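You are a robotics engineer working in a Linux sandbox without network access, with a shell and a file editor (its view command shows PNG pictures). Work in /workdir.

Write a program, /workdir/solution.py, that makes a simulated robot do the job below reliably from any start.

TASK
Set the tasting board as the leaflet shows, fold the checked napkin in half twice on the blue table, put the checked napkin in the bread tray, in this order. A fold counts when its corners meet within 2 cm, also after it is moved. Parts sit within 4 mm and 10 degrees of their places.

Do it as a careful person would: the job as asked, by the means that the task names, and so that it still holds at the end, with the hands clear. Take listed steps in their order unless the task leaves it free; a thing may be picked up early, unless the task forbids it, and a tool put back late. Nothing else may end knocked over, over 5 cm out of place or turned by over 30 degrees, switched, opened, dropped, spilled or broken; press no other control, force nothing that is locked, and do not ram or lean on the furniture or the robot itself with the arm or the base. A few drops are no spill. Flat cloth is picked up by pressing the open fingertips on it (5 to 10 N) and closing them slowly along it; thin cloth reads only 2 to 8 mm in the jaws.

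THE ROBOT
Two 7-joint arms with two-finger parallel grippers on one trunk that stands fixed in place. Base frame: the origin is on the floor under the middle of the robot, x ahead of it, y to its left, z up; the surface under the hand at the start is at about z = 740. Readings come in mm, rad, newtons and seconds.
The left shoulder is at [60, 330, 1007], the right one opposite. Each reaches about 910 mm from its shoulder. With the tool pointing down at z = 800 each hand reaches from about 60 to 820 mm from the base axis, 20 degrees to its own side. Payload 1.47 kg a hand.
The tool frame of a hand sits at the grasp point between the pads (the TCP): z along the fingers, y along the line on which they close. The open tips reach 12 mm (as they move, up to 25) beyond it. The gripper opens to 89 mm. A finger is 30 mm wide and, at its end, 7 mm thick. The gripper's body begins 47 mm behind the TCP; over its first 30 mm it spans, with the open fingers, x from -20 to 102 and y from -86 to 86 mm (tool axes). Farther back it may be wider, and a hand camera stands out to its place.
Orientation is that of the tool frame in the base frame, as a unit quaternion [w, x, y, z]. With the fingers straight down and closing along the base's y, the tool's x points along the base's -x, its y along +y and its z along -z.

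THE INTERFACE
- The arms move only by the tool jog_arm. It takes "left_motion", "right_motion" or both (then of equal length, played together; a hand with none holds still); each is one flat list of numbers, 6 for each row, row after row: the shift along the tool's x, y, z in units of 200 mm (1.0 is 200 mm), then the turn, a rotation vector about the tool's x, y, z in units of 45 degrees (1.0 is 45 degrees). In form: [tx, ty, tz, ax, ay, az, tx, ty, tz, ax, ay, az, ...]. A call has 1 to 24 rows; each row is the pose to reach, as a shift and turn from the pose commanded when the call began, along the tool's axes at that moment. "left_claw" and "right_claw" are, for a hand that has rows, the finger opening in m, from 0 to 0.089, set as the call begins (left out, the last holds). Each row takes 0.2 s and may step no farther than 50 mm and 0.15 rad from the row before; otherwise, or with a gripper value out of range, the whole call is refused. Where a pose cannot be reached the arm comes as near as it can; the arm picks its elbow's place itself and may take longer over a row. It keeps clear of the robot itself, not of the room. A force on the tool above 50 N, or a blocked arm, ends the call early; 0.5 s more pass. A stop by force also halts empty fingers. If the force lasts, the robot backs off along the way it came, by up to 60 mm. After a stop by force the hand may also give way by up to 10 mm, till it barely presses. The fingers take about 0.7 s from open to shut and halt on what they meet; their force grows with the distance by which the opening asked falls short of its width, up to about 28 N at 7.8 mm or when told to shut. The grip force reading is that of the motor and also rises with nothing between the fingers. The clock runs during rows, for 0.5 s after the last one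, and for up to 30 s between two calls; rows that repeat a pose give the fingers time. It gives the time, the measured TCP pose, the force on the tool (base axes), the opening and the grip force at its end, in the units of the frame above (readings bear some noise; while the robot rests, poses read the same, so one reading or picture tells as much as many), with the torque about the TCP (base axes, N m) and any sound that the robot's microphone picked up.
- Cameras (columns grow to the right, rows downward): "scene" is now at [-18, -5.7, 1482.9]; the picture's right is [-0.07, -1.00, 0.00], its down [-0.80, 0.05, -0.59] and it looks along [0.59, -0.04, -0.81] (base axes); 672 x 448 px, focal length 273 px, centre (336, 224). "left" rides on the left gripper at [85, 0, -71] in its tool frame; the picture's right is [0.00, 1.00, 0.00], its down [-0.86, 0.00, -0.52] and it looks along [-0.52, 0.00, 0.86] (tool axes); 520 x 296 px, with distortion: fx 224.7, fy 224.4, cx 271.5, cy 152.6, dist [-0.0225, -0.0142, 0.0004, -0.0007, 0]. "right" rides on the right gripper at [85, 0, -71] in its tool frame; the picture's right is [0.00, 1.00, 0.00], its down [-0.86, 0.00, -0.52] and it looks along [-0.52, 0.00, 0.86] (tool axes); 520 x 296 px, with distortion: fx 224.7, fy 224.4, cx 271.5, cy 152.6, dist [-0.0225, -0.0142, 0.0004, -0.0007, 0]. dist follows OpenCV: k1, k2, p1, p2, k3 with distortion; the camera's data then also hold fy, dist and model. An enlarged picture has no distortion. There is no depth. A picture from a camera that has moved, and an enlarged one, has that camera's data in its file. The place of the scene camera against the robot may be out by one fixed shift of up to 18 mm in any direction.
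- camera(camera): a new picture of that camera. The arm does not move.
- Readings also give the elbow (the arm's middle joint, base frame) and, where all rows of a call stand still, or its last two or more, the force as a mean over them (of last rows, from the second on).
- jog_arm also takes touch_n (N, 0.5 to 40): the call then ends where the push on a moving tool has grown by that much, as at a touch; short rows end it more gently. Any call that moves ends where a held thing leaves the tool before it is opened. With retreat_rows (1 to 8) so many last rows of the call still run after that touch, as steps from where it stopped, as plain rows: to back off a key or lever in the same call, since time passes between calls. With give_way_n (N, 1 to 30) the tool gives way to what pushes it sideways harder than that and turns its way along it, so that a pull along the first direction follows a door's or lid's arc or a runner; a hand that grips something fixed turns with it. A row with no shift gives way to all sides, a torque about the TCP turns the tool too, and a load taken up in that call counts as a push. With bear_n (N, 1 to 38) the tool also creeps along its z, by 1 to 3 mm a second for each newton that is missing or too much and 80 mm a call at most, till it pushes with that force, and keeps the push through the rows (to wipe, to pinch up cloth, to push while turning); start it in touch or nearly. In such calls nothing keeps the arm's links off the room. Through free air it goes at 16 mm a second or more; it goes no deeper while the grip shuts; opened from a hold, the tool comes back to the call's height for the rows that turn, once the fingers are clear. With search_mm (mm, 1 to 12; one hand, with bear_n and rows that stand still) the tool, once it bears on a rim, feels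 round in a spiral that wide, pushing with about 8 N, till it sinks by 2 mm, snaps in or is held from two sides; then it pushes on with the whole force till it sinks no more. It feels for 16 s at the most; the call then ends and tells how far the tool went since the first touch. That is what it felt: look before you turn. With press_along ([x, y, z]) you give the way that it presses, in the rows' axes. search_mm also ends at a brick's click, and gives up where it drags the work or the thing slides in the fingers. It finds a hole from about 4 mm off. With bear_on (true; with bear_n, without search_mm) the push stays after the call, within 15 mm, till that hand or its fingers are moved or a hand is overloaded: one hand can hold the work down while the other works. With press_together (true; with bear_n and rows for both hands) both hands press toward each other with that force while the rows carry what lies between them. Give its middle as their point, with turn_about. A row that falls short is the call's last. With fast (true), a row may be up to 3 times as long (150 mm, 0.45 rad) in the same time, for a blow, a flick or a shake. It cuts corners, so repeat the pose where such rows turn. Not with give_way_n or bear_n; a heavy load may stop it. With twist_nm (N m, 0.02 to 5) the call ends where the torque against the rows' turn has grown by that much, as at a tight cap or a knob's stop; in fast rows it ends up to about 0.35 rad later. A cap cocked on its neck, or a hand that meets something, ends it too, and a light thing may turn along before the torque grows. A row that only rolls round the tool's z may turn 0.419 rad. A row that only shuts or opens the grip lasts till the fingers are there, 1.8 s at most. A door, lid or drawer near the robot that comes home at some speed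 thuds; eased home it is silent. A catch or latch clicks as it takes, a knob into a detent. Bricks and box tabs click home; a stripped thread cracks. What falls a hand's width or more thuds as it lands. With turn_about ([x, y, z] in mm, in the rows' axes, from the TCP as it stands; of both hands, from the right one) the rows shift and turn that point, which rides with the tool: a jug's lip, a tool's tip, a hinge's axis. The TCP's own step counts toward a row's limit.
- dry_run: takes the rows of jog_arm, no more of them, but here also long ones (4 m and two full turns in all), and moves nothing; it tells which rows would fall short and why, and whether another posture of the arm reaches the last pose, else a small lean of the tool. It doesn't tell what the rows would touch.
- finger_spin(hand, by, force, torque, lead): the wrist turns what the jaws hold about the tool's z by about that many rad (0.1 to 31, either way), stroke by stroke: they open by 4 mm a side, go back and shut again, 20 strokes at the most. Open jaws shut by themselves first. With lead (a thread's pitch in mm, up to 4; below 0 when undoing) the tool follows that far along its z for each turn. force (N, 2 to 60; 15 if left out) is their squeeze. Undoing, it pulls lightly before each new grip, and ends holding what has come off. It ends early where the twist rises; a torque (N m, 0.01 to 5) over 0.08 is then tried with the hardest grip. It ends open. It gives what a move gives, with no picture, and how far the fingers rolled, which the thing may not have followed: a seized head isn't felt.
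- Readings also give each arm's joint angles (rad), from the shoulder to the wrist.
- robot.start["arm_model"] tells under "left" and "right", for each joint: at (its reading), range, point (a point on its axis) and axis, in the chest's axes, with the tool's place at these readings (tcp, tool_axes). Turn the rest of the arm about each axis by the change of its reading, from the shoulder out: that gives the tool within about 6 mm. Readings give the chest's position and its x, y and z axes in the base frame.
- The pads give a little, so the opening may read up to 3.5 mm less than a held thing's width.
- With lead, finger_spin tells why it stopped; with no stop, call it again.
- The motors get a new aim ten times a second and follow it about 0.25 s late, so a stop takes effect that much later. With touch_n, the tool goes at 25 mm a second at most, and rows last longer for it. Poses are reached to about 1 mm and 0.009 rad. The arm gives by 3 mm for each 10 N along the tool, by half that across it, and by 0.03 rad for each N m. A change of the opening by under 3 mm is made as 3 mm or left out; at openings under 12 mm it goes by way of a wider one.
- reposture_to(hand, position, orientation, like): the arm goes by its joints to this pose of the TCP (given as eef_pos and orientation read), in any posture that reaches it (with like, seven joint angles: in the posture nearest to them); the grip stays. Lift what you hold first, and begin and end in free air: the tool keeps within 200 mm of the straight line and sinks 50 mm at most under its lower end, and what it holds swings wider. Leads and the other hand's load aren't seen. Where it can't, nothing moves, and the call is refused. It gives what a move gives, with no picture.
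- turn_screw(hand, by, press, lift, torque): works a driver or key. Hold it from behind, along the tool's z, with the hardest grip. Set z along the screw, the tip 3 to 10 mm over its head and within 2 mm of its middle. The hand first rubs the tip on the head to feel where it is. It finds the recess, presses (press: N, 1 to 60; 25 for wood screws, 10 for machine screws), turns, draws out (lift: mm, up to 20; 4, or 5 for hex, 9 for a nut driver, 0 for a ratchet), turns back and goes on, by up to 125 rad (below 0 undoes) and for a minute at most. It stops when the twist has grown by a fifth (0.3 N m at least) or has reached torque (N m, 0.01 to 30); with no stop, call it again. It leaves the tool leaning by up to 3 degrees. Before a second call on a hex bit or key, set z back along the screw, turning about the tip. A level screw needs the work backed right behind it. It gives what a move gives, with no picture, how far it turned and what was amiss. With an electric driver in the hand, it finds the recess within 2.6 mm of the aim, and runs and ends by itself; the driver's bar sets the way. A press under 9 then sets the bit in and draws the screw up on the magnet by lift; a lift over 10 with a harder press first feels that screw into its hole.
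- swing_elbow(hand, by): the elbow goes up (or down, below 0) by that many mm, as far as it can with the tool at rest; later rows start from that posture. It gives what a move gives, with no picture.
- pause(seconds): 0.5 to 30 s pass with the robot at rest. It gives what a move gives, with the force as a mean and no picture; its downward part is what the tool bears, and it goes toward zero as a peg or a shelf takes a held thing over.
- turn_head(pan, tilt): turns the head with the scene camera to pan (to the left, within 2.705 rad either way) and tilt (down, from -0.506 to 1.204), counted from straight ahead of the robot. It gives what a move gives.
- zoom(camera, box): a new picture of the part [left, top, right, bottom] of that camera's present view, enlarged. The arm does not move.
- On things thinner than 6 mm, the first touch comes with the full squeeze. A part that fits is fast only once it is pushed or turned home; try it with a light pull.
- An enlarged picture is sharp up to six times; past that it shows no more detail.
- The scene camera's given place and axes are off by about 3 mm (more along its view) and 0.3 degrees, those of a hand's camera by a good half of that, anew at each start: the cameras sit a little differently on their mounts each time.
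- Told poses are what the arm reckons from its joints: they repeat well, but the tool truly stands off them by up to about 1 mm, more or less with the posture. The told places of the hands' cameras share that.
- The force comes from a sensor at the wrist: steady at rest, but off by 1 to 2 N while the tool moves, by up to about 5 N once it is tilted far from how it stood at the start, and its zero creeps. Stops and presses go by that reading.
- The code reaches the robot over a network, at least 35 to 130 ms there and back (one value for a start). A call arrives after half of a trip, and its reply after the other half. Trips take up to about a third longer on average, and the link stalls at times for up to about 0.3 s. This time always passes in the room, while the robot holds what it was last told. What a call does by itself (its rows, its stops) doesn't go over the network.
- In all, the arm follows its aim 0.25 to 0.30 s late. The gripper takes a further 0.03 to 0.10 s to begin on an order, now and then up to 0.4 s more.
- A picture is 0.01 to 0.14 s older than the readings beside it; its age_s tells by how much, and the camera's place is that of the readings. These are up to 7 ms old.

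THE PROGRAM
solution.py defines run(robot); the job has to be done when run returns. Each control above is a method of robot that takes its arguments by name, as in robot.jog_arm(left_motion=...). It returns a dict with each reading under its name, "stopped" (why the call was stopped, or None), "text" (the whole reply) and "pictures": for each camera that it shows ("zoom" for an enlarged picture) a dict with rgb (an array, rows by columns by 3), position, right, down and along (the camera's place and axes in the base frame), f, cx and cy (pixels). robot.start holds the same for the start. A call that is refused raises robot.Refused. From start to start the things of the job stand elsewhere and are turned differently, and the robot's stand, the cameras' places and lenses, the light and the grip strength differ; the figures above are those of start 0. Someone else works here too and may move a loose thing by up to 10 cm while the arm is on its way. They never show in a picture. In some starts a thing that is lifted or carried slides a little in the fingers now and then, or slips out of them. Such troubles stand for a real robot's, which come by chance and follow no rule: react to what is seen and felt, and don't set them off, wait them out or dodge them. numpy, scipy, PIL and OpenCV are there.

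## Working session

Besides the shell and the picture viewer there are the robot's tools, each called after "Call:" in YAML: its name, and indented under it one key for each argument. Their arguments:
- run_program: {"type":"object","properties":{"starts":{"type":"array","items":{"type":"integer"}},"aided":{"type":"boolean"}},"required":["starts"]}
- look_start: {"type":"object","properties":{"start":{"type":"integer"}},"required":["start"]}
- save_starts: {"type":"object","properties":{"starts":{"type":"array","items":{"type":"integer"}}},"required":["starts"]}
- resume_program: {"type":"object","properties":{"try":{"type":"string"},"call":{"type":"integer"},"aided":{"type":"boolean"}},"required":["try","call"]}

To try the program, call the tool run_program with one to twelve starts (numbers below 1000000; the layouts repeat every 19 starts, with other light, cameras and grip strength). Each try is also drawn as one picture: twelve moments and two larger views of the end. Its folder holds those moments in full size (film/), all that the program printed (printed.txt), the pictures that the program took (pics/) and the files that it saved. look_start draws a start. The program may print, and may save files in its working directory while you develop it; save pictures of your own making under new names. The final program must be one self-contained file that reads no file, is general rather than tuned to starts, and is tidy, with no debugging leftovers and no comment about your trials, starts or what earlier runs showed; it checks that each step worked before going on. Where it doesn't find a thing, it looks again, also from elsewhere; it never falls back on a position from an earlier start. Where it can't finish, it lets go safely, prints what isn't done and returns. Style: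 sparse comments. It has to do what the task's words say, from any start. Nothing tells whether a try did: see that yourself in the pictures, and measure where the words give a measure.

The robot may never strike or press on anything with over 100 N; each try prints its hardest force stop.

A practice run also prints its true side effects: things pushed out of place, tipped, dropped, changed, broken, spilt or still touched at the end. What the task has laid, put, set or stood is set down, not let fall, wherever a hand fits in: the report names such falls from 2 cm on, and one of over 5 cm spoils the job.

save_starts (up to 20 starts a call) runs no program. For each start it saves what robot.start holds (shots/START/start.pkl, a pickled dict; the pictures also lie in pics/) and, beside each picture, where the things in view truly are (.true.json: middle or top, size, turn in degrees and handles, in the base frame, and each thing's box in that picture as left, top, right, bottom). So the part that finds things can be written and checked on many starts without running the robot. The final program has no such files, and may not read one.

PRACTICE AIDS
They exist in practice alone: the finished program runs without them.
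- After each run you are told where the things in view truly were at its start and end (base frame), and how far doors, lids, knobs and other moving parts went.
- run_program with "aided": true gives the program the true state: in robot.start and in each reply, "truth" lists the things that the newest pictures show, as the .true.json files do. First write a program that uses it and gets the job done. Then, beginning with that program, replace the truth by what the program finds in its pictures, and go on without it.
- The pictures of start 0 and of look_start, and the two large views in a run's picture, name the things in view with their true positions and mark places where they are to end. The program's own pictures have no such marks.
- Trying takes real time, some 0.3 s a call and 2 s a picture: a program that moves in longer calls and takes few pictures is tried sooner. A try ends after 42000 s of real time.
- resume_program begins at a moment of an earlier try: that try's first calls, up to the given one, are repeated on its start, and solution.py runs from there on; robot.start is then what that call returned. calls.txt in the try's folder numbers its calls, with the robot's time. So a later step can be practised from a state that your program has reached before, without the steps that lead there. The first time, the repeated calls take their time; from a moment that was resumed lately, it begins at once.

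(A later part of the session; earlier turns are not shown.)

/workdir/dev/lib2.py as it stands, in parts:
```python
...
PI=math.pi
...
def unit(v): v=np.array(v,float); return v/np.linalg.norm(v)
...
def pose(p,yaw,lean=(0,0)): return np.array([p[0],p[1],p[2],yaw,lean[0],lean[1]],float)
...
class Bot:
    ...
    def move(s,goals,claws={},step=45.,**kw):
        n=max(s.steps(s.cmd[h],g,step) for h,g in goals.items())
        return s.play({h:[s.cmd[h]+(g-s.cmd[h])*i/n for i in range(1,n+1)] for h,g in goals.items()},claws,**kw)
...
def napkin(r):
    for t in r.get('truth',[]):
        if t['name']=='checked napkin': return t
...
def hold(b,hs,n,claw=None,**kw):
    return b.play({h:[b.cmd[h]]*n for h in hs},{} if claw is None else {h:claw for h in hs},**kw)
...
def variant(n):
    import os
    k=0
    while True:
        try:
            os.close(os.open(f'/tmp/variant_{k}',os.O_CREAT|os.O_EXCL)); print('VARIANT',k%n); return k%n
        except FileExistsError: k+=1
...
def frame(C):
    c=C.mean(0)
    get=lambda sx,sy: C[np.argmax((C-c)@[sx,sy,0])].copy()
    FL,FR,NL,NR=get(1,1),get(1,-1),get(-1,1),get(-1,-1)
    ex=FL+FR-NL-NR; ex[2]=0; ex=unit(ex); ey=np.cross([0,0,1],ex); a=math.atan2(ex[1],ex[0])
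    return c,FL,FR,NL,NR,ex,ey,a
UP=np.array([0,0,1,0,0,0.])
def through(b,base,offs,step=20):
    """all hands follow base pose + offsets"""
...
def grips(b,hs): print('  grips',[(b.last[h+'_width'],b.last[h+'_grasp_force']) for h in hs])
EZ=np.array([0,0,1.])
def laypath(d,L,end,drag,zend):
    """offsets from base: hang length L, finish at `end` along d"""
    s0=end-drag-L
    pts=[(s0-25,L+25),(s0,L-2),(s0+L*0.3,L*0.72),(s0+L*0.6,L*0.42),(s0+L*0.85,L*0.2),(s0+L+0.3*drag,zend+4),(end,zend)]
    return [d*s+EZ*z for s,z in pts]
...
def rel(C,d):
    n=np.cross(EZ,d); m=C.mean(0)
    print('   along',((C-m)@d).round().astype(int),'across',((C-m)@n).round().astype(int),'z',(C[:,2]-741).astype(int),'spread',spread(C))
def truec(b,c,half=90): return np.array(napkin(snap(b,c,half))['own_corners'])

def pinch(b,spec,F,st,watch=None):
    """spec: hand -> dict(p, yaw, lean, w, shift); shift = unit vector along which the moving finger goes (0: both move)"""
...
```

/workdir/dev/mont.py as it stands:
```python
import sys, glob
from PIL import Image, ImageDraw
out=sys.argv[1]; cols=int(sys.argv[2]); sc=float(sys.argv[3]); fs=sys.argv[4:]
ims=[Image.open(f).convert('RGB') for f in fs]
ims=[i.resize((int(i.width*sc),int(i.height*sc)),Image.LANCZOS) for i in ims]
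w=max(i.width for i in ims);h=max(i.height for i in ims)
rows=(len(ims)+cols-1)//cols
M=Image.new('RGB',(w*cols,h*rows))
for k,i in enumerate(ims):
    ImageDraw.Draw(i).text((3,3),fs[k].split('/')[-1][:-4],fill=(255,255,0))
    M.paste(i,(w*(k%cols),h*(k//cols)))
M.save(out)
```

View /workdir/pics/m.png

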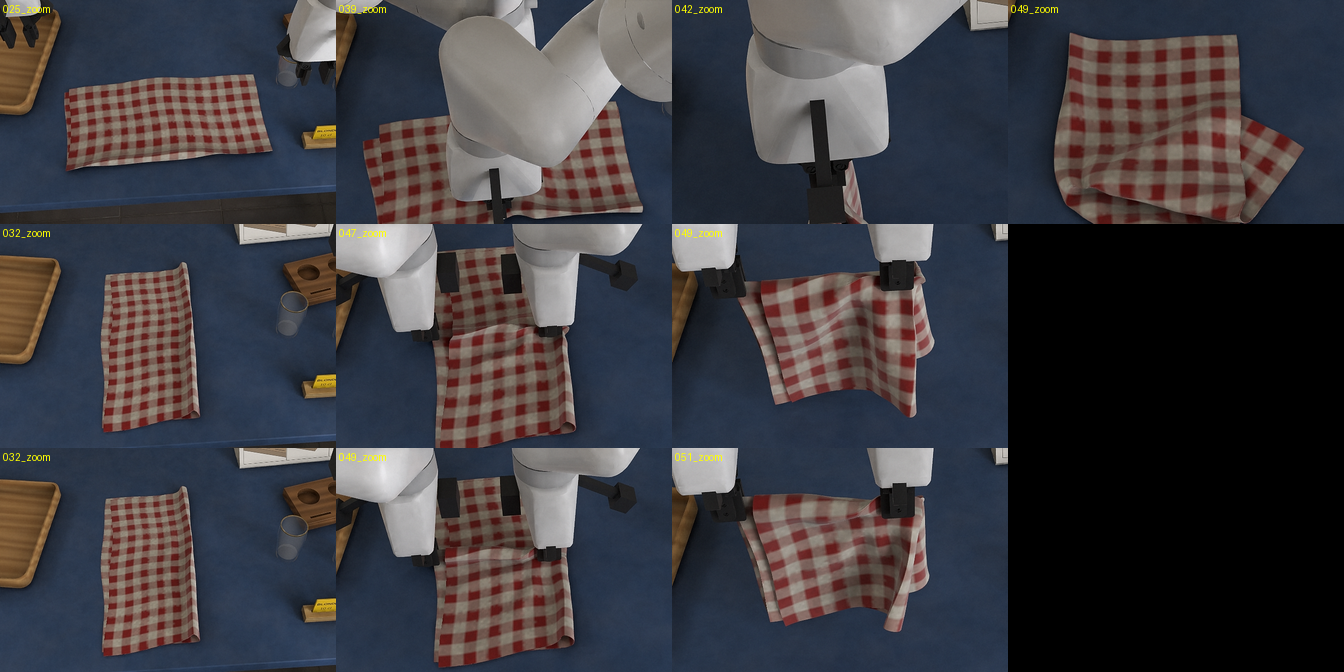

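```bash
cd /workdir && ls && cat dev/lib2.py && cat dev/e5.py
```

```text
dev
pics
runs
shots
solution.py
start0
import math
import numpy as np
import cv2
from scipy.spatial.transform import Rotation as Rot
PI=math.pi
def quat_R(q): return Rot.from_quat([q[1], q[2], q[3], q[0]]).as_matrix()
def rz(a): return Rot.from_rotvec([0,0,a]).as_matrix()
DOWN = np.array([[-1.,0,0],[0,1,0],[0,0,-1]])
def unit(v): v=np.array(v,float); return v/np.linalg.norm(v)
# pose = x,y,z,yaw,lean_x,lean_y ; lean = direction in which the fingertips swing, rad
def pose(p,yaw,lean=(0,0)): return np.array([p[0],p[1],p[2],yaw,lean[0],lean[1]],float)
def axes(P): return Rot.from_rotvec([P[5],-P[4],0]).as_matrix()@rz(P[3])@DOWN
def to_pose(p,R,near):
    z=R[:,2]; t=math.acos(np.clip(-z[2],-1,1)); n=math.hypot(z[0],z[1])
    l=z[:2]*(t/n) if n>1e-9 else np.zeros(2)
    Y=Rot.from_rotvec([l[1],-l[0],0]).as_matrix().T@R@DOWN
    y=math.atan2(Y[1,0],Y[0,0])
    return pose(p,near+(y-near+PI)%(2*PI)-PI,l)
class Bot:
    def __init__(s, robot):
        s.r = robot; s.last = robot.start; s.cmd = {}
        for h in ('left','right'):
            q7=s.last[h+'_joint angles'][6]
            s.cmd[h]=to_pose(s.pos(h),s.rot(h),PI+(q7 if h=='left' else -q7))
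    def pos(s,h): return np.array(s.last[h+'_eef_pos'],float)
    def rot(s,h): return quat_R(s.last[h+'_orientation'])
    def force(s,h): return np.array(s.last[h+'_wrist_force'],float)
    def sync(s,h): s.cmd[h] = to_pose(s.pos(h), s.rot(h), s.cmd[h][3])
    def play(s, paths, claws={}, **kw):
        n = max(len(p) for p in paths.values())
        paths = {h: list(p)+[p[-1]]*(n-len(p)) for h,p in paths.items()}
        for k in range(0,n,24):
            a = dict(kw)
            for h,p in paths.items():
                p0,R0 = s.cmd[h][:3],axes(s.cmd[h]); rows=[]
                for P in p[k:k+24]:
                    rows += list(R0.T@(P[:3]-p0)/200)+list(Rot.from_matrix(R0.T@axes(P)).as_rotvec()/(PI/4))
                a[h+'_motion']=[float(v) for v in rows]
                if h in claws: a[h+'_claw']=claws[h]/1000
            s.last = s.r.jog_arm(**a)
            for h,p in paths.items():
                s.cmd[h]=p[k:k+24][-1].copy()
                e=np.linalg.norm(s.pos(h)-s.cmd[h][:3])
                if s.last['stopped'] or 'bear_n' in kw: s.sync(h)
                elif e>6:
                    (e>9 and print('SHORT',h,s.cmd[h][:3].round(),s.pos(h),s.last[h+'_joint angles'])); s.sync(h)
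            if s.last['stopped']: break
        return s.last
    def steps(s,a,b,step=45.,turn=0.14):
        return max(1,int(math.ceil(max(np.linalg.norm(b[:3]-a[:3])/step,(abs(b[3]-a[3])+np.linalg.norm(b[4:]-a[4:]))/turn))))
    def move(s,goals,claws={},step=45.,**kw):
        n=max(s.steps(s.cmd[h],g,step) for h,g in goals.items())
        return s.play({h:[s.cmd[h]+(g-s.cmd[h])*i/n for i in range(1,n+1)] for h,g in goals.items()},claws,**kw)
    def go(s,h,p,yaw=None,lean=None,claw=None,step=45.,**kw):
        c=s.cmd[h]
        g=pose(p,c[3] if yaw is None else yaw,c[4:] if lean is None else lean)
        return s.move({h:g},{} if claw is None else {h:claw},step,**kw)

def proj(pic,P):
    d=np.array(P,float)-np.array(pic['position'])
    z=d@np.array(pic['along'])
    return np.array([pic['cx']+pic['f']*(d@np.array(pic['right']))/z, pic['cy']+pic.get('fy',pic['f'])*(d@np.array(pic['down']))/z])
def snap(b,P,half,cam='scene'):
    if cam!='scene' or not hasattr(b,'scene'):
        pic=b.r.camera(camera=cam)['pictures'][cam]
        if cam=='scene': b.scene=pic
    else: pic=b.scene
    u=proj(pic,P); H,W=pic['rgb'].shape[:2]
    u=np.clip(u,[half,half*H/W],[W-half,H-half*H/W])
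    box=[int(u[0]-half),int(u[1]-half*H/W),int(u[0]+half),int(u[1]+half*H/W)]
    box=[max(0,box[0]),max(0,box[1]),min(W,box[2]),min(H,box[3])]
    r=b.r.zoom(camera=cam,box=box)
    return r
def napkin(r):
    for t in r.get('truth',[]):
        if t['name']=='checked napkin': return t
def corners(r):
    t=napkin(r)
    if t: print('  corners',[[int(v) for v in c] for c in t['own_corners']],'top',t['top_z'],'open',t['lies_open']); return np.array(t['own_corners'])
def hold(b,hs,n,claw=None,**kw):
    return b.play({h:[b.cmd[h]]*n for h in hs},{} if claw is None else {h:claw for h in hs},**kw)
def brief(b,h,tag=''):
    L=b.last
    print(tag,h[0],'t',L['clock'],'p',L[h+'_eef_pos'],'F',L[h+'_wrist_force'],'w',L[h+'_width'],L[h+'_grasp_force'],L['stopped'] or '')
def variant(n):
    import os
    k=0
    while True:
        try:
            os.close(os.open(f'/tmp/variant_{k}',os.O_CREAT|os.O_EXCL)); print('VARIANT',k%n); return k%n
        except FileExistsError: k+=1
def ext(w): return float(np.interp(w,[0,10,20,30,40,50,60,70,89],[24.6,25.2,25.3,25,24.3,23.2,21.4,19,12.5]))
def tcp_for(tip,yaw,lean,w):
    """TCP pose that puts the lowest fingertip edge at tip"""
    P=pose(tip,yaw,lean); R=axes(P)
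    s=-np.sign(R[2,0]) if abs(R[2,0])>0.03 else 0
    P[:3]-=R@np.array([s*TIPW,0,ext(w)])
    return P
TIPW=13.
def press(b,h,F,zmin):
    c=b.cmd[h].copy(); c[2]=zmin
    b.move({h:c},touch_n=2.5)
def frame(C):
    c=C.mean(0)
    get=lambda sx,sy: C[np.argmax((C-c)@[sx,sy,0])].copy()
    FL,FR,NL,NR=get(1,1),get(1,-1),get(-1,1),get(-1,-1)
    ex=FL+FR-NL-NR; ex[2]=0; ex=unit(ex); ey=np.cross([0,0,1],ex); a=math.atan2(ex[1],ex[0])
    return c,FL,FR,NL,NR,ex,ey,a
UP=np.array([0,0,1,0,0,0.])
def through(b,base,offs,step=20):
    """all hands follow base pose + offsets"""
    paths={h:[] for h in base}; cur={h:b.cmd[h] for h in base}
    for o in offs:
        g={h:base[h]+(o[h] if isinstance(o,dict) else np.r_[o,[0]*(6-len(o))]) for h in base}
        n=max(b.steps(cur[h],g[h],step) for h in g)
        for h in g: paths[h]+=[cur[h]+(g[h]-cur[h])*i/n for i in range(1,n+1)]
        cur=g
    b.play(paths)
def spread(C): return round(max(np.linalg.norm(p-q) for p in C for q in C))
def grab(b,spec,w,F,st,verbose=True):
    G={h:tcp_for(np.array([t[0],t[1],741.]),y,l,w) for h,(t,y,l) in spec.items()}
    b.move({h:g+UP*90 for h,g in G.items()},{h:w for h in G})
    b.move({h:g+UP*24 for h,g in G.items()})
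    for h in G: press(b,h,F,G[h][2]-12)
    hold(b,list(G),5,bear_n=F)
    log=[]
    for ww in list(range(w-st,13,-st))+[0]:
        hold(b,list(G),1,claw=ww,bear_n=F)
        log.append([round(b.last[h+'_wrist_force'][2]) for h in G])
    hold(b,list(G),2)
    print('grab',[(b.last[h+'_width'],b.last[h+'_grasp_force']) for h in G],np.array(log).T.tolist())
    base={h:b.cmd[h].copy() for h in G}
    b.move({h:base[h]+UP*10 for h in G})
    for h in G: b.sync(h)
    return base
def grips(b,hs): print('  grips',[(b.last[h+'_width'],b.last[h+'_grasp_force']) for h in hs])
EZ=np.array([0,0,1.])
def laypath(d,L,end,drag,zend):
    """offsets from base: hang length L, finish at `end` along d"""
    s0=end-drag-L
    pts=[(s0-25,L+25),(s0,L-2),(s0+L*0.3,L*0.72),(s0+L*0.6,L*0.42),(s0+L*0.85,L*0.2),(s0+L+0.3*drag,zend+4),(end,zend)]
    return [d*s+EZ*z for s,z in pts]
def thing(r,name):
    for t in r.get('truth',[]):
        if t['name']==name: return t
def rel(C,d):
    n=np.cross(EZ,d); m=C.mean(0)
    print('   along',((C-m)@d).round().astype(int),'across',((C-m)@n).round().astype(int),'z',(C[:,2]-741).astype(int),'spread',spread(C))
def truec(b,c,half=90): return np.array(napkin(snap(b,c,half))['own_corners'])

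def pinch(b,spec,F,st,watch=None):
    """spec: hand -> dict(p, yaw, lean, w, shift); shift = unit vector along which the moving finger goes (0: both move)"""
    G={h:tcp_for(np.array([s['p'][0],s['p'][1],s.get('z',741.)]),s['yaw'],s['lean'],s['w']) for h,s in spec.items()}
    b.move({h:g+UP*70 for h,g in G.items()},{h:spec[h]['w'] for h in G})
    b.move({h:g+UP*16 for h,g in G.items()})
    for h in G: press(b,h,F,G[h][2]-12)
    hold(b,list(G),4,bear_n=F)
    n=max(int(math.ceil((s['w']-14)/st)) for s in spec.values()); log=[]
    for k in range(1,n+2):
        goal={}; claws={}
        for h,s in spec.items():
            w=s['w']+(14-s['w'])*k/n if k<=n else 0
            g=G[h].copy(); g[2]=b.cmd[h][2]; g[:2]+=np.array(s['shift'])[:2]*(s['w']-max(w,4))/2
            goal[h]=[g]; claws[h]=w
        b.play(goal,claws,bear_n=F)
        log.append([[round(v) for v in b.last[h+'_wrist_force']] for h in G])
        if watch: watch(k)
    hold(b,list(G),1)
    print('pinch',[(b.last[h+'_width'],b.last[h+'_grasp_force']) for h in G],[[l[i][2] for l in log] for i in range(len(G))])
    base={}
    for h,s in spec.items():
        base[h]=G[h].copy(); base[h][:2]+=np.array(s['shift'])[:2]*(s['w']-4)/2; base[h][2]=b.pos(h)[2]
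    b.move({h:b.cmd[h]+UP*14 for h in G})
    for h in G: b.sync(h)
    return base
def park(b): b.move({'left':pose([450,300,930],1.5*PI),'right':pose([450,-300,930],PI/2)})
def run(robot):
    try: main(robot)
    except robot.Refused as e: print('REFUSED',e)
def pairs(b,c,half=100):
    C=truec(b,c,half); print('   top-lower',(C[0]-C[3]),(C[1]-C[2]),'lower',C[3],C[2]); return C
def fold1(b,C):
    ez=EZ; c,FL,FR,NL,NR,ex,ey,a=frame(C)
    b.move({'left':pose([480,220,950],1.5*PI),'right':pose([480,-220,950],PI/2)})
    L,R=(FL+NL)/2-ey*26,(FR+NR)/2+ey*12
    base=pinch(b,{'left':dict(p=L,yaw=1.5*PI+a,lean=(0,0),w=40,shift=(0,0)),'right':dict(p=R,yaw=PI/2+a,lean=(0,0),w=40,shift=(0,0))},7,40)
    through(b,base,[ez*195]+laypath(-ex,170,150,60,10))
    hs=list(base); hold(b,hs,3,claw=24)
    b.move({h:b.cmd[h]+UP*100 for h in hs})
    b.move({'left':pose([480,220,950],PI),'right':pose([380,-220,950],2*PI)})
def fold2(b,C,w=38,ov=8,ry=8,rx=160,wr=40,sep=0):
    ez=EZ; ey=unit((C[0]+C[3]-C[1]-C[2])*[1,1,0]); ex=np.cross(ey,ez); a=math.atan2(ex[1],ex[0])
    m=C.mean(0); E=(C[3]+C[2])/2+ex*7.4
    Lf=dict(p=E+ex*(15.5-ov),yaw=PI+a,lean=(0,0),w=w,shift=(0,0))
    R=dict(p=m+ex*((E-m)@ex-rx)+ey*ry,yaw=2*PI+a,lean=(0,0),w=wr,shift=(0,0))
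    base=pinch(b,{'left':Lf,'right':R},8,12); hs=list(base)
    rel(truec(b,m,70),ey)
    base['right']=base['right']-np.r_[ex*sep,0,0,0]
    through(b,base,[ez*190]); rel(truec(b,m+ez*120,60),ey); grips(b,base); print(b.force('left'),b.force('right'))
    through(b,base,laypath(ey,165,150,50,10))
    hold(b,hs,3,claw=24)
    b.move({h:b.cmd[h]+UP*100 for h in hs})
    b.move({'left':pose([450,400,950],PI),'right':pose([380,-220,950],2*PI)})
    C3=truec(b,m+ey*60-ex*90,55); rel(C3,ey); return C3
def main(robot):
    b=Bot(robot); v=variant(4)
    C=np.array(napkin(robot.start)['own_corners']); c=C.mean(0)
    fold1(b,C)
    C=pairs(b,c-[60,0,0])
    fold2(b,C)
```

```bash
cd /workdir && cat dev/e4.py dev/e2.py; ls tries 2>/dev/null | tail -5; ls -d */ ; cat dev/zs.py dev/tops.py dev/top.py dev/viz.py dev/lay.py
```

```text
def run(robot):
    try: main(robot)
    except robot.Refused as e: print('REFUSED',e)
def pairs(b,c,half=100):
    C=truec(b,c,half); print('   top-lower',(C[0]-C[1]),(C[3]-C[2]),'lower',C[1],C[2]); return C
def main(robot):
    b=Bot(robot); v=variant(4); ez=EZ
    C=np.array(napkin(robot.start)['own_corners'])
    c,FL,FR,NL,NR,ex,ey,a=frame(C)
    b.move({'left':pose([560,200,950],PI),'right':pose([360,-200,950],PI)})
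    F,N=(FL+FR)/2-ex*14+ey*15,(NL+NR)/2+ex*26+ey*15
    base=pinch(b,{'left':dict(p=F,yaw=PI+a,lean=ex[:2]*0.3,w=40,shift=(0,0)),'right':dict(p=N,yaw=PI+a,lean=(0,0),w=40,shift=(0,0))},7,40)
    base={h:g+np.r_[-10,0,0,0,0,0] for h,g in base.items()}
    d=-ey; s0=-100; D=[8,0,16,8][v]
    through(b,base,[ez*205,ez*205+d*(s0-15)]); hold(b,list(base),8); pairs(b,c)
    through(b,base,[ez*178+d*s0,ez*150+d*(s0+D)],step=8); pairs(b,c)
    through(b,base,[ez*120+d*(s0+D+32),ez*10+d*(s0+D+140)],step=12); C=pairs(b,c)
    e=s0+D+140
    for k in range(4):
        off=(C[0]-C[1]+C[3]-C[2])[1]/2
        if off<-6: break
        e+=7; through(b,base,[ez*10+d*e]); C=pairs(b,c)
    hs=list(base)
    hold(b,hs,3,claw=24)
    b.move({h:b.cmd[h]+UP*100 for h in hs})
    park(b)
    pairs(b,c)
def run(robot):
    try: main(robot)
    except robot.Refused as e: print('REFUSED',e)
def strip(C):
    o=np.argsort(C[:,0]); n=C[o[:2]].mean(0); f=C[o[2:]].mean(0); n[2]=f[2]=741; ex=unit(f-n); ey=np.cross(EZ,ex)
    return (n+f)/2,ex,ey,math.atan2(ex[1],ex[0])
def main(robot):
    b=Bot(robot); v=variant(8); ez=EZ
    c=np.array([500,40,741.])
    C=np.array([[315.0, 114.0, 742.0], [323.0, 117.0, 741.0], [682.0, 127.0, 741.0], [676.0, 117.0, 742.0]]); m,ex,ey,a=strip(C)
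    E=(C[1]+C[2])/2+ey*8.6
    R=dict(p=E-ey*160-ex*6.5,yaw=PI/2+a,lean=(0,0),w=40,shift=(0,0)); F=8; st=12
    if v==0: Lf=dict(p=E-ey*0,yaw=1.5*PI+a,lean=(0,0),w=38,shift=(0,0))
    if v==1: Lf=dict(p=E-ey*15-ex*2,yaw=1.5*PI+a,lean=-ey[:2]*0.08,w=40,shift=(0,0))
    if v==2: Lf=dict(p=E-ey*0,yaw=1.5*PI+a,lean=(0,0),w=66,shift=(0,0)); R['w']=66
    base=pinch(b,{'left':Lf,'right':R},F,st)
    rel(truec(b,c,70),ex)
    through(b,base,[ez*190]); rel(truec(b,c+ez*120,60),ex); grips(b,base); print(b.force('left'),b.force('right'))
    d=-ex
    through(b,base,laypath(d,165 if v<2 else 152,70,50,10))
    hold(b,list(base),3,claw=24)
    through(b,base,[ez*100+d*70])
    park(b)
    C3=truec(b,c,60); rel(C3,d)
dev/
pics/
runs/
shots/
start0/
import sys,glob,subprocess
fs=[]
idx=[int(i) for i in sys.argv[2].split(',')]
for d in sys.argv[3:]:
    for r in sorted(glob.glob(f'/workdir/runs/{d}')):
        z=sorted(glob.glob(r+'/pics/*zoom.png')); fs+=[z[i] for i in idx]
subprocess.run(['python3','/workdir/dev/mont.py','/workdir/pics/m.png',str(len(idx)),sys.argv[1]]+fs)
import sys,glob; sys.path.insert(0,'/workdir/dev')
from top import *
x0,x1,y0,y1,s=map(float,sys.argv[1:6]); ims=[]
for a in sys.argv[6:]:
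    d,_,k=a.partition(':'); f=sorted(glob.glob(f'/workdir/runs/{d}/pics/*zoom.png'))[int(k or -1)]
    im=top(load(f),x0,x1,y0,y1,s); cv2.putText(im,a,(3,14),0,0.5,(255,255,0),1); ims.append(im)
save('/workdir/pics/m.png',np.hstack(ims))
import sys, json, numpy as np, cv2
sys.path.insert(0,'/workdir/dev')
from viz import *
def load(f):
    j=json.load(open(f[:-4]+'.json')); j=j.get('camera',j) if isinstance(j.get('camera'),dict) else j
    j['rgb']=cv2.imread(f)[...,::-1].copy(); return j
def top(pic,x0,x1,y0,y1,s,z=741,grid=10,gain=1.6):
    return rect(pic,[0,0,z],[0,-1,0],[-1,0,0],(-y1,-y0),(-x1,-x0),s,grid,gain)
if __name__=='__main__':
    a=sys.argv; save('/workdir/pics/m.png',top(load(a[1]),*map(float,a[2:7])))
import numpy as np, cv2
def proj(pic,P):
    d=np.array(P,float)-np.array(pic['position'])
    z=d@np.array(pic['along'])
    x=(d@np.array(pic['right']))/z; y=(d@np.array(pic['down']))/z
    if pic.get('dist') is not None:
        k1,k2,p1,p2,k3=pic['dist']; r2=x*x+y*y; f=1+k1*r2+k2*r2*r2+k3*r2**3
        x,y=x*f+2*p1*x*y+p2*(r2+2*x*x), y*f+p1*(r2+2*y*y)+2*p2*x*y
    return np.stack([pic['cx']+pic['f']*x, pic['cy']+pic.get('fy',pic['f'])*y],-1)
def rect(pic,o,u,v,ur,vr,s,grid=10,gain=1.):
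    a=np.arange(ur[0],ur[1],1/s); b=np.arange(vr[0],vr[1],1/s)
    P=np.array(o,float)+a[None,:,None]*np.array(u)+b[:,None,None]*np.array(v)
    m=proj(pic,P).astype(np.float32)-0.5
    im=cv2.remap(np.ascontiguousarray(pic['rgb']),m[...,0],m[...,1],cv2.INTER_LINEAR)
    im=np.clip(im.astype(float)*gain,0,255).astype(np.uint8)
    if grid:
        ov=im.copy()
        for g in range(int(np.ceil(ur[0]/grid))*grid,int(ur[1])+1,grid):
            x=int(round((g-ur[0])*s)); cv2.line(ov,(x,0),(x,im.shape[0]),(0,255,0) if g%(5*grid) else (255,255,0),1)
        for g in range(int(np.ceil(vr[0]/grid))*grid,int(vr[1])+1,grid):
            y=int(round((g-vr[0])*s)); cv2.line(ov,(0,y),(im.shape[1],y),(0,255,0) if g%(5*grid) else (255,255,0),1)
        im=cv2.addWeighted(im,0.75,ov,0.25,0)
    return im
def save(f,im): cv2.imwrite(f,im[...,::-1])
import json, numpy as np, glob, math
def things(n):
    out=[]
    for cam in ('scene','left','right'):
        for t in json.load(open(f'/workdir/shots/{n}/pics/000_{cam}.true.json'))['things']:
            k=t.get('centre',t.get('top'))
            if not any(o['name']==t['name'] and o.get('centre',o.get('top'))==k for o in out): out.append(t)
    return out
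def get(T,name): return [t for t in T if t['name']==name]
def boxdist(p,c,size,yaw):
    a=math.radians(yaw); d=np.array(p[:2])-np.array(c[:2]); u=abs(d@[math.cos(a),math.sin(a)])-size[0]/2; v=abs(d@[-math.sin(a),math.cos(a)])-size[1]/2
    return math.hypot(max(u,0),max(v,0)) if max(u,v)>0 else max(u,v)
if __name__=='__main__':
  for n in range(19):
    T=things(n); C=np.array(get(T,'checked napkin')[0]['own_corners']); c=C.mean(0)
    g=lambda sx,sy: C[np.argmax((C-c)@[sx,sy,0])]
    FL,FR,NL,NR=g(1,1),g(1,-1),g(-1,1),g(-1,-1)
    B=get(T,'beer tasting board')[0]; tr=get(T,'bread tray')[0]; lf=get(T,'leaflet'); tb=get(T,'blue table')[0]
    a=math.radians(B['yaw']); u=np.array([math.cos(a),math.sin(a)]); v=np.array([-u[1],u[0]])
    W=[np.array(B['centre'][:2])+u*k+v*16 for k in (-108,108)]
    R=(FR+NR)/2; L=(FL+NL)/2
    cards=[t for t in T if 'card' in t['name']]
    print(n,'c',c[:2].round(),'R',R[:2].round(),'board %.0f'%boxdist(R,B['centre'],B['size'],B['yaw']),'well',[ (w-R[:2]).round().tolist() for w in W if np.linalg.norm(w-R[:2])<200],'card',min(((np.array(t['centre'][:2])-R[:2]).round().tolist() for t in cards),key=np.linalg.norm),'L',L[:2].round(),'tray %.0f'%boxdist(L,tr['top'],[255,255],tr['yaw']),tr['top'][:2],round((tr['yaw']+45)%90-45),'edge',tb['top'][0]-350)
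```

```bash
cd /workdir && ls runs | tail -8; cat runs/044_start0/calls.txt | cut -c1-150 | head -50; cat runs/044_start0/printed.txt; python3 dev/zs.py 1 0,1,2,3 '044_*'
```

```text
037_start0
038_start0
039_start0
040_start0
041_start0
042_start0
043_start0
044_start0
1 5.5 s jog_arm
2 8.1 s jog_arm
3 9.4 s jog_arm
4 10.4 s jog_arm
5 11.9 s jog_arm
6 13.5 s jog_arm
7 14.9 s jog_arm
8 16.2 s jog_arm
9 17.5 s jog_arm
10 18.3 s jog_arm
11 19.0 s jog_arm
12 24.4 s jog_arm
13 27.2 s jog_arm
14 28.6 s jog_arm
15 30.5 s jog_arm
16 36.7 s jog_arm
17 39.2 s jog_arm
18 39.3 s camera
19 39.3 s zoom
20 41.9 s jog_arm
21 43.7 s jog_arm
22 45.2 s jog_arm
23 46.8 s jog_arm
24 48.1 s jog_arm
25 49.4 s jog_arm
26 50.2 s jog_arm
27 51.5 s jog_arm
28 52.8 s jog_arm
29 53.6 s jog_arm
30 55.1 s jog_arm
31 55.2 s zoom
32 57.8 s jog_arm
33 57.8 s zoom
34 63.0 s jog_arm
35 64.5 s jog_arm
36 65.7 s jog_arm
37 68.2 s jog_arm
38 68.3 s zoom
VARIANT 0
pinch [(2.0, 10.9), (2.0, 28.1)] [[9, 6], [10, 5]]
   top-lower [-6.  9. -1.] [ 1.  9. -1.] lower [515. 190. 742.] [ 528. -173.  742.]
pinch [(2.5, 3.3), (4.0, 28.2)] [[8, 8, 8, 8], [9, 8, 9, 6]]
   along [ 180 -171 -169  160] across [ 18  -2 -10  -6] z [0 0 1 0] spread 352
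   along [ 55 -54 -13  12] across [ 98  21 -68 -52] z [ 0  0 24 25] spread 181
  grips [(2.5, 3.6), (2.0, 27.4)]
[-0.5 -0.1  0.1] [ 0.4  0.4 -0.7]
   along [ 67 -63  -7   2] across [102  57 -90 -70] z [0 0 0 0] spread 206
```

View /workdir/pics/m.png

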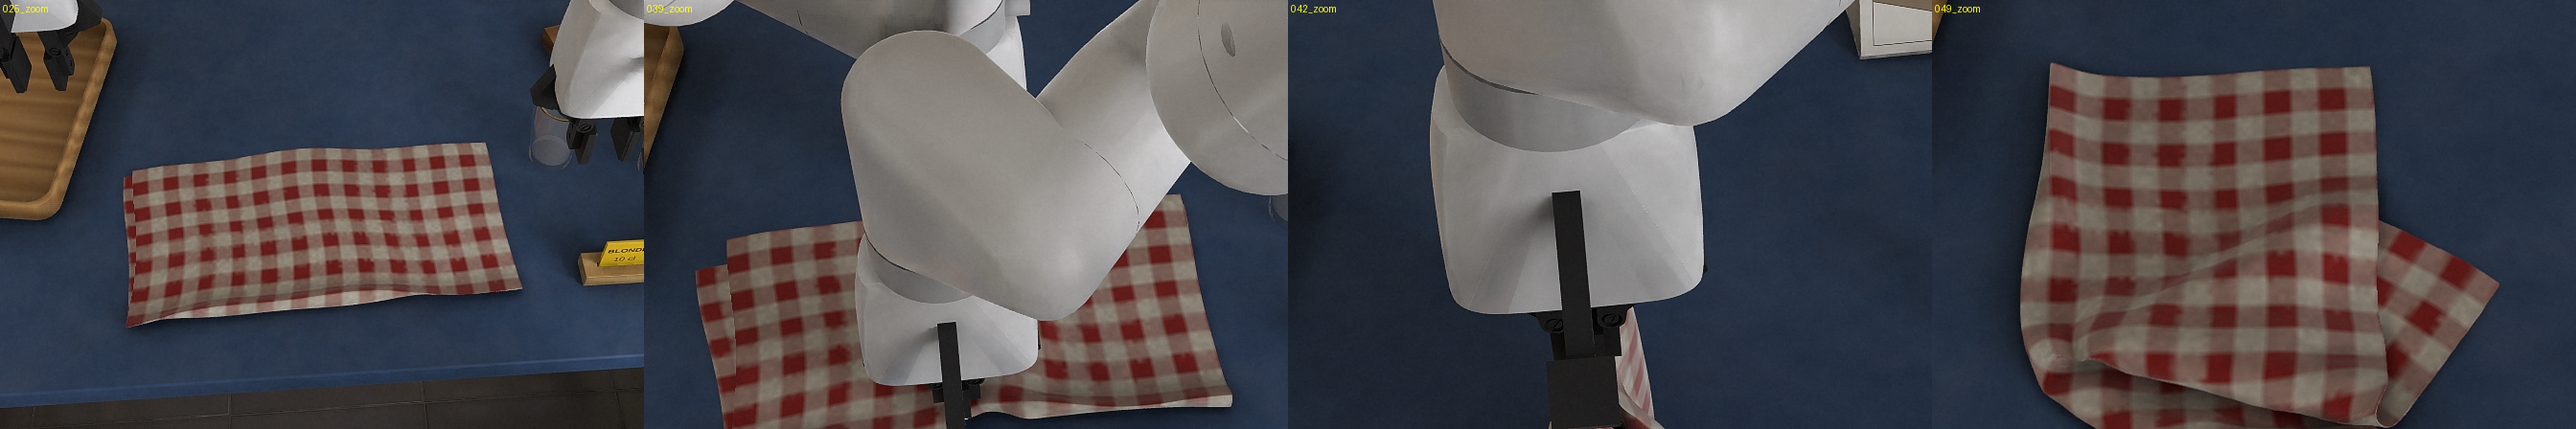

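```bash
cd /workdir
cat > dev/e6.py <<'E'
def run(robot):
    try: main(robot)
    except robot.Refused as e: print('REFUSED',e)
def pairs(b,c,half=100):
    C=truec(b,c,half); print('   top-lower',(C[0]-C[3]),(C[1]-C[2]),'lower',C[3],C[2]); return C
def fold1(b,C):
    ez=EZ; c,FL,FR,NL,NR,ex,ey,a=frame(C)
    b.move({'left':pose([480,220,950],1.5*PI),'right':pose([480,-220,950],PI/2)})
    L,R=(FL+NL)/2-ey*26,(FR+NR)/2+ey*12
    base=pinch(b,{'left':dict(p=L,yaw=1.5*PI+a,lean=(0,0),w=40,shift=(0,0)),'right':dict(p=R,yaw=PI/2+a,lean=(0,0),w=40,shift=(0,0))},7,40)
    through(b,base,[ez*195]+laypath(ex,170,80,60,10))
    hs=list(base); hold(b,hs,3,claw=24)
    b.move({h:b.cmd[h]+UP*100 for h in hs})
    b.move({'left':pose([560,220,950],PI),'right':pose([380,-220,950],2*PI)})
def fold2(b,C,w=38,ov=7,ry=8,rx=160,wr=40,sep=0,ty=0):
    ez=EZ; ey=unit((C[0]+C[3]-C[1]-C[2])*[1,1,0]); ex=np.cross(ey,ez); a=math.atan2(ex[1],ex[0])
    m=C.mean(0); E=(C[3]+C[2])/2-ex*7.4
    T=dict(p=E-ex*(15.5-ov)+ey*ty,yaw=2*PI+a,lean=(0,0),w=w,shift=(0,0))
    K=dict(p=m+ex*((E-m)@ex+rx)+ey*ry,yaw=PI+a,lean=(0,0),w=wr,shift=(0,0))
    base=pinch(b,{'left':K,'right':T},8,12); hs=list(base)
    base['left']=base['left']+np.r_[ex*sep,0,0,0]
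    through(b,base,[ez*190]); rel(truec(b,m+ez*120,60),ey); grips(b,base)
    through(b,base,laypath(ey,165,120,50,10))
    hold(b,hs,3,claw=24)
    b.move({h:b.cmd[h]+UP*100 for h in hs})
    b.move({'left':pose([450,400,950],PI),'right':pose([380,-220,950],2*PI)})
    C3=truec(b,m+ey*40+ex*90,55); rel(C3,ey); return C3
def main(robot):
    b=Bot(robot); v=variant(4)
    C=np.array(napkin(robot.start)['own_corners']); c=C.mean(0)
    fold1(b,C)
    C=pairs(b,c)
    fold2(b,C,**[dict(ry=8),dict(ry=-7),dict(ry=8,wr=66,w=66),dict(ry=-7,wr=66,w=66)][v])
E
cat dev/lib2.py dev/e6.py > solution.py; rm -f /tmp/variant_*
```

```text
(no output)
```

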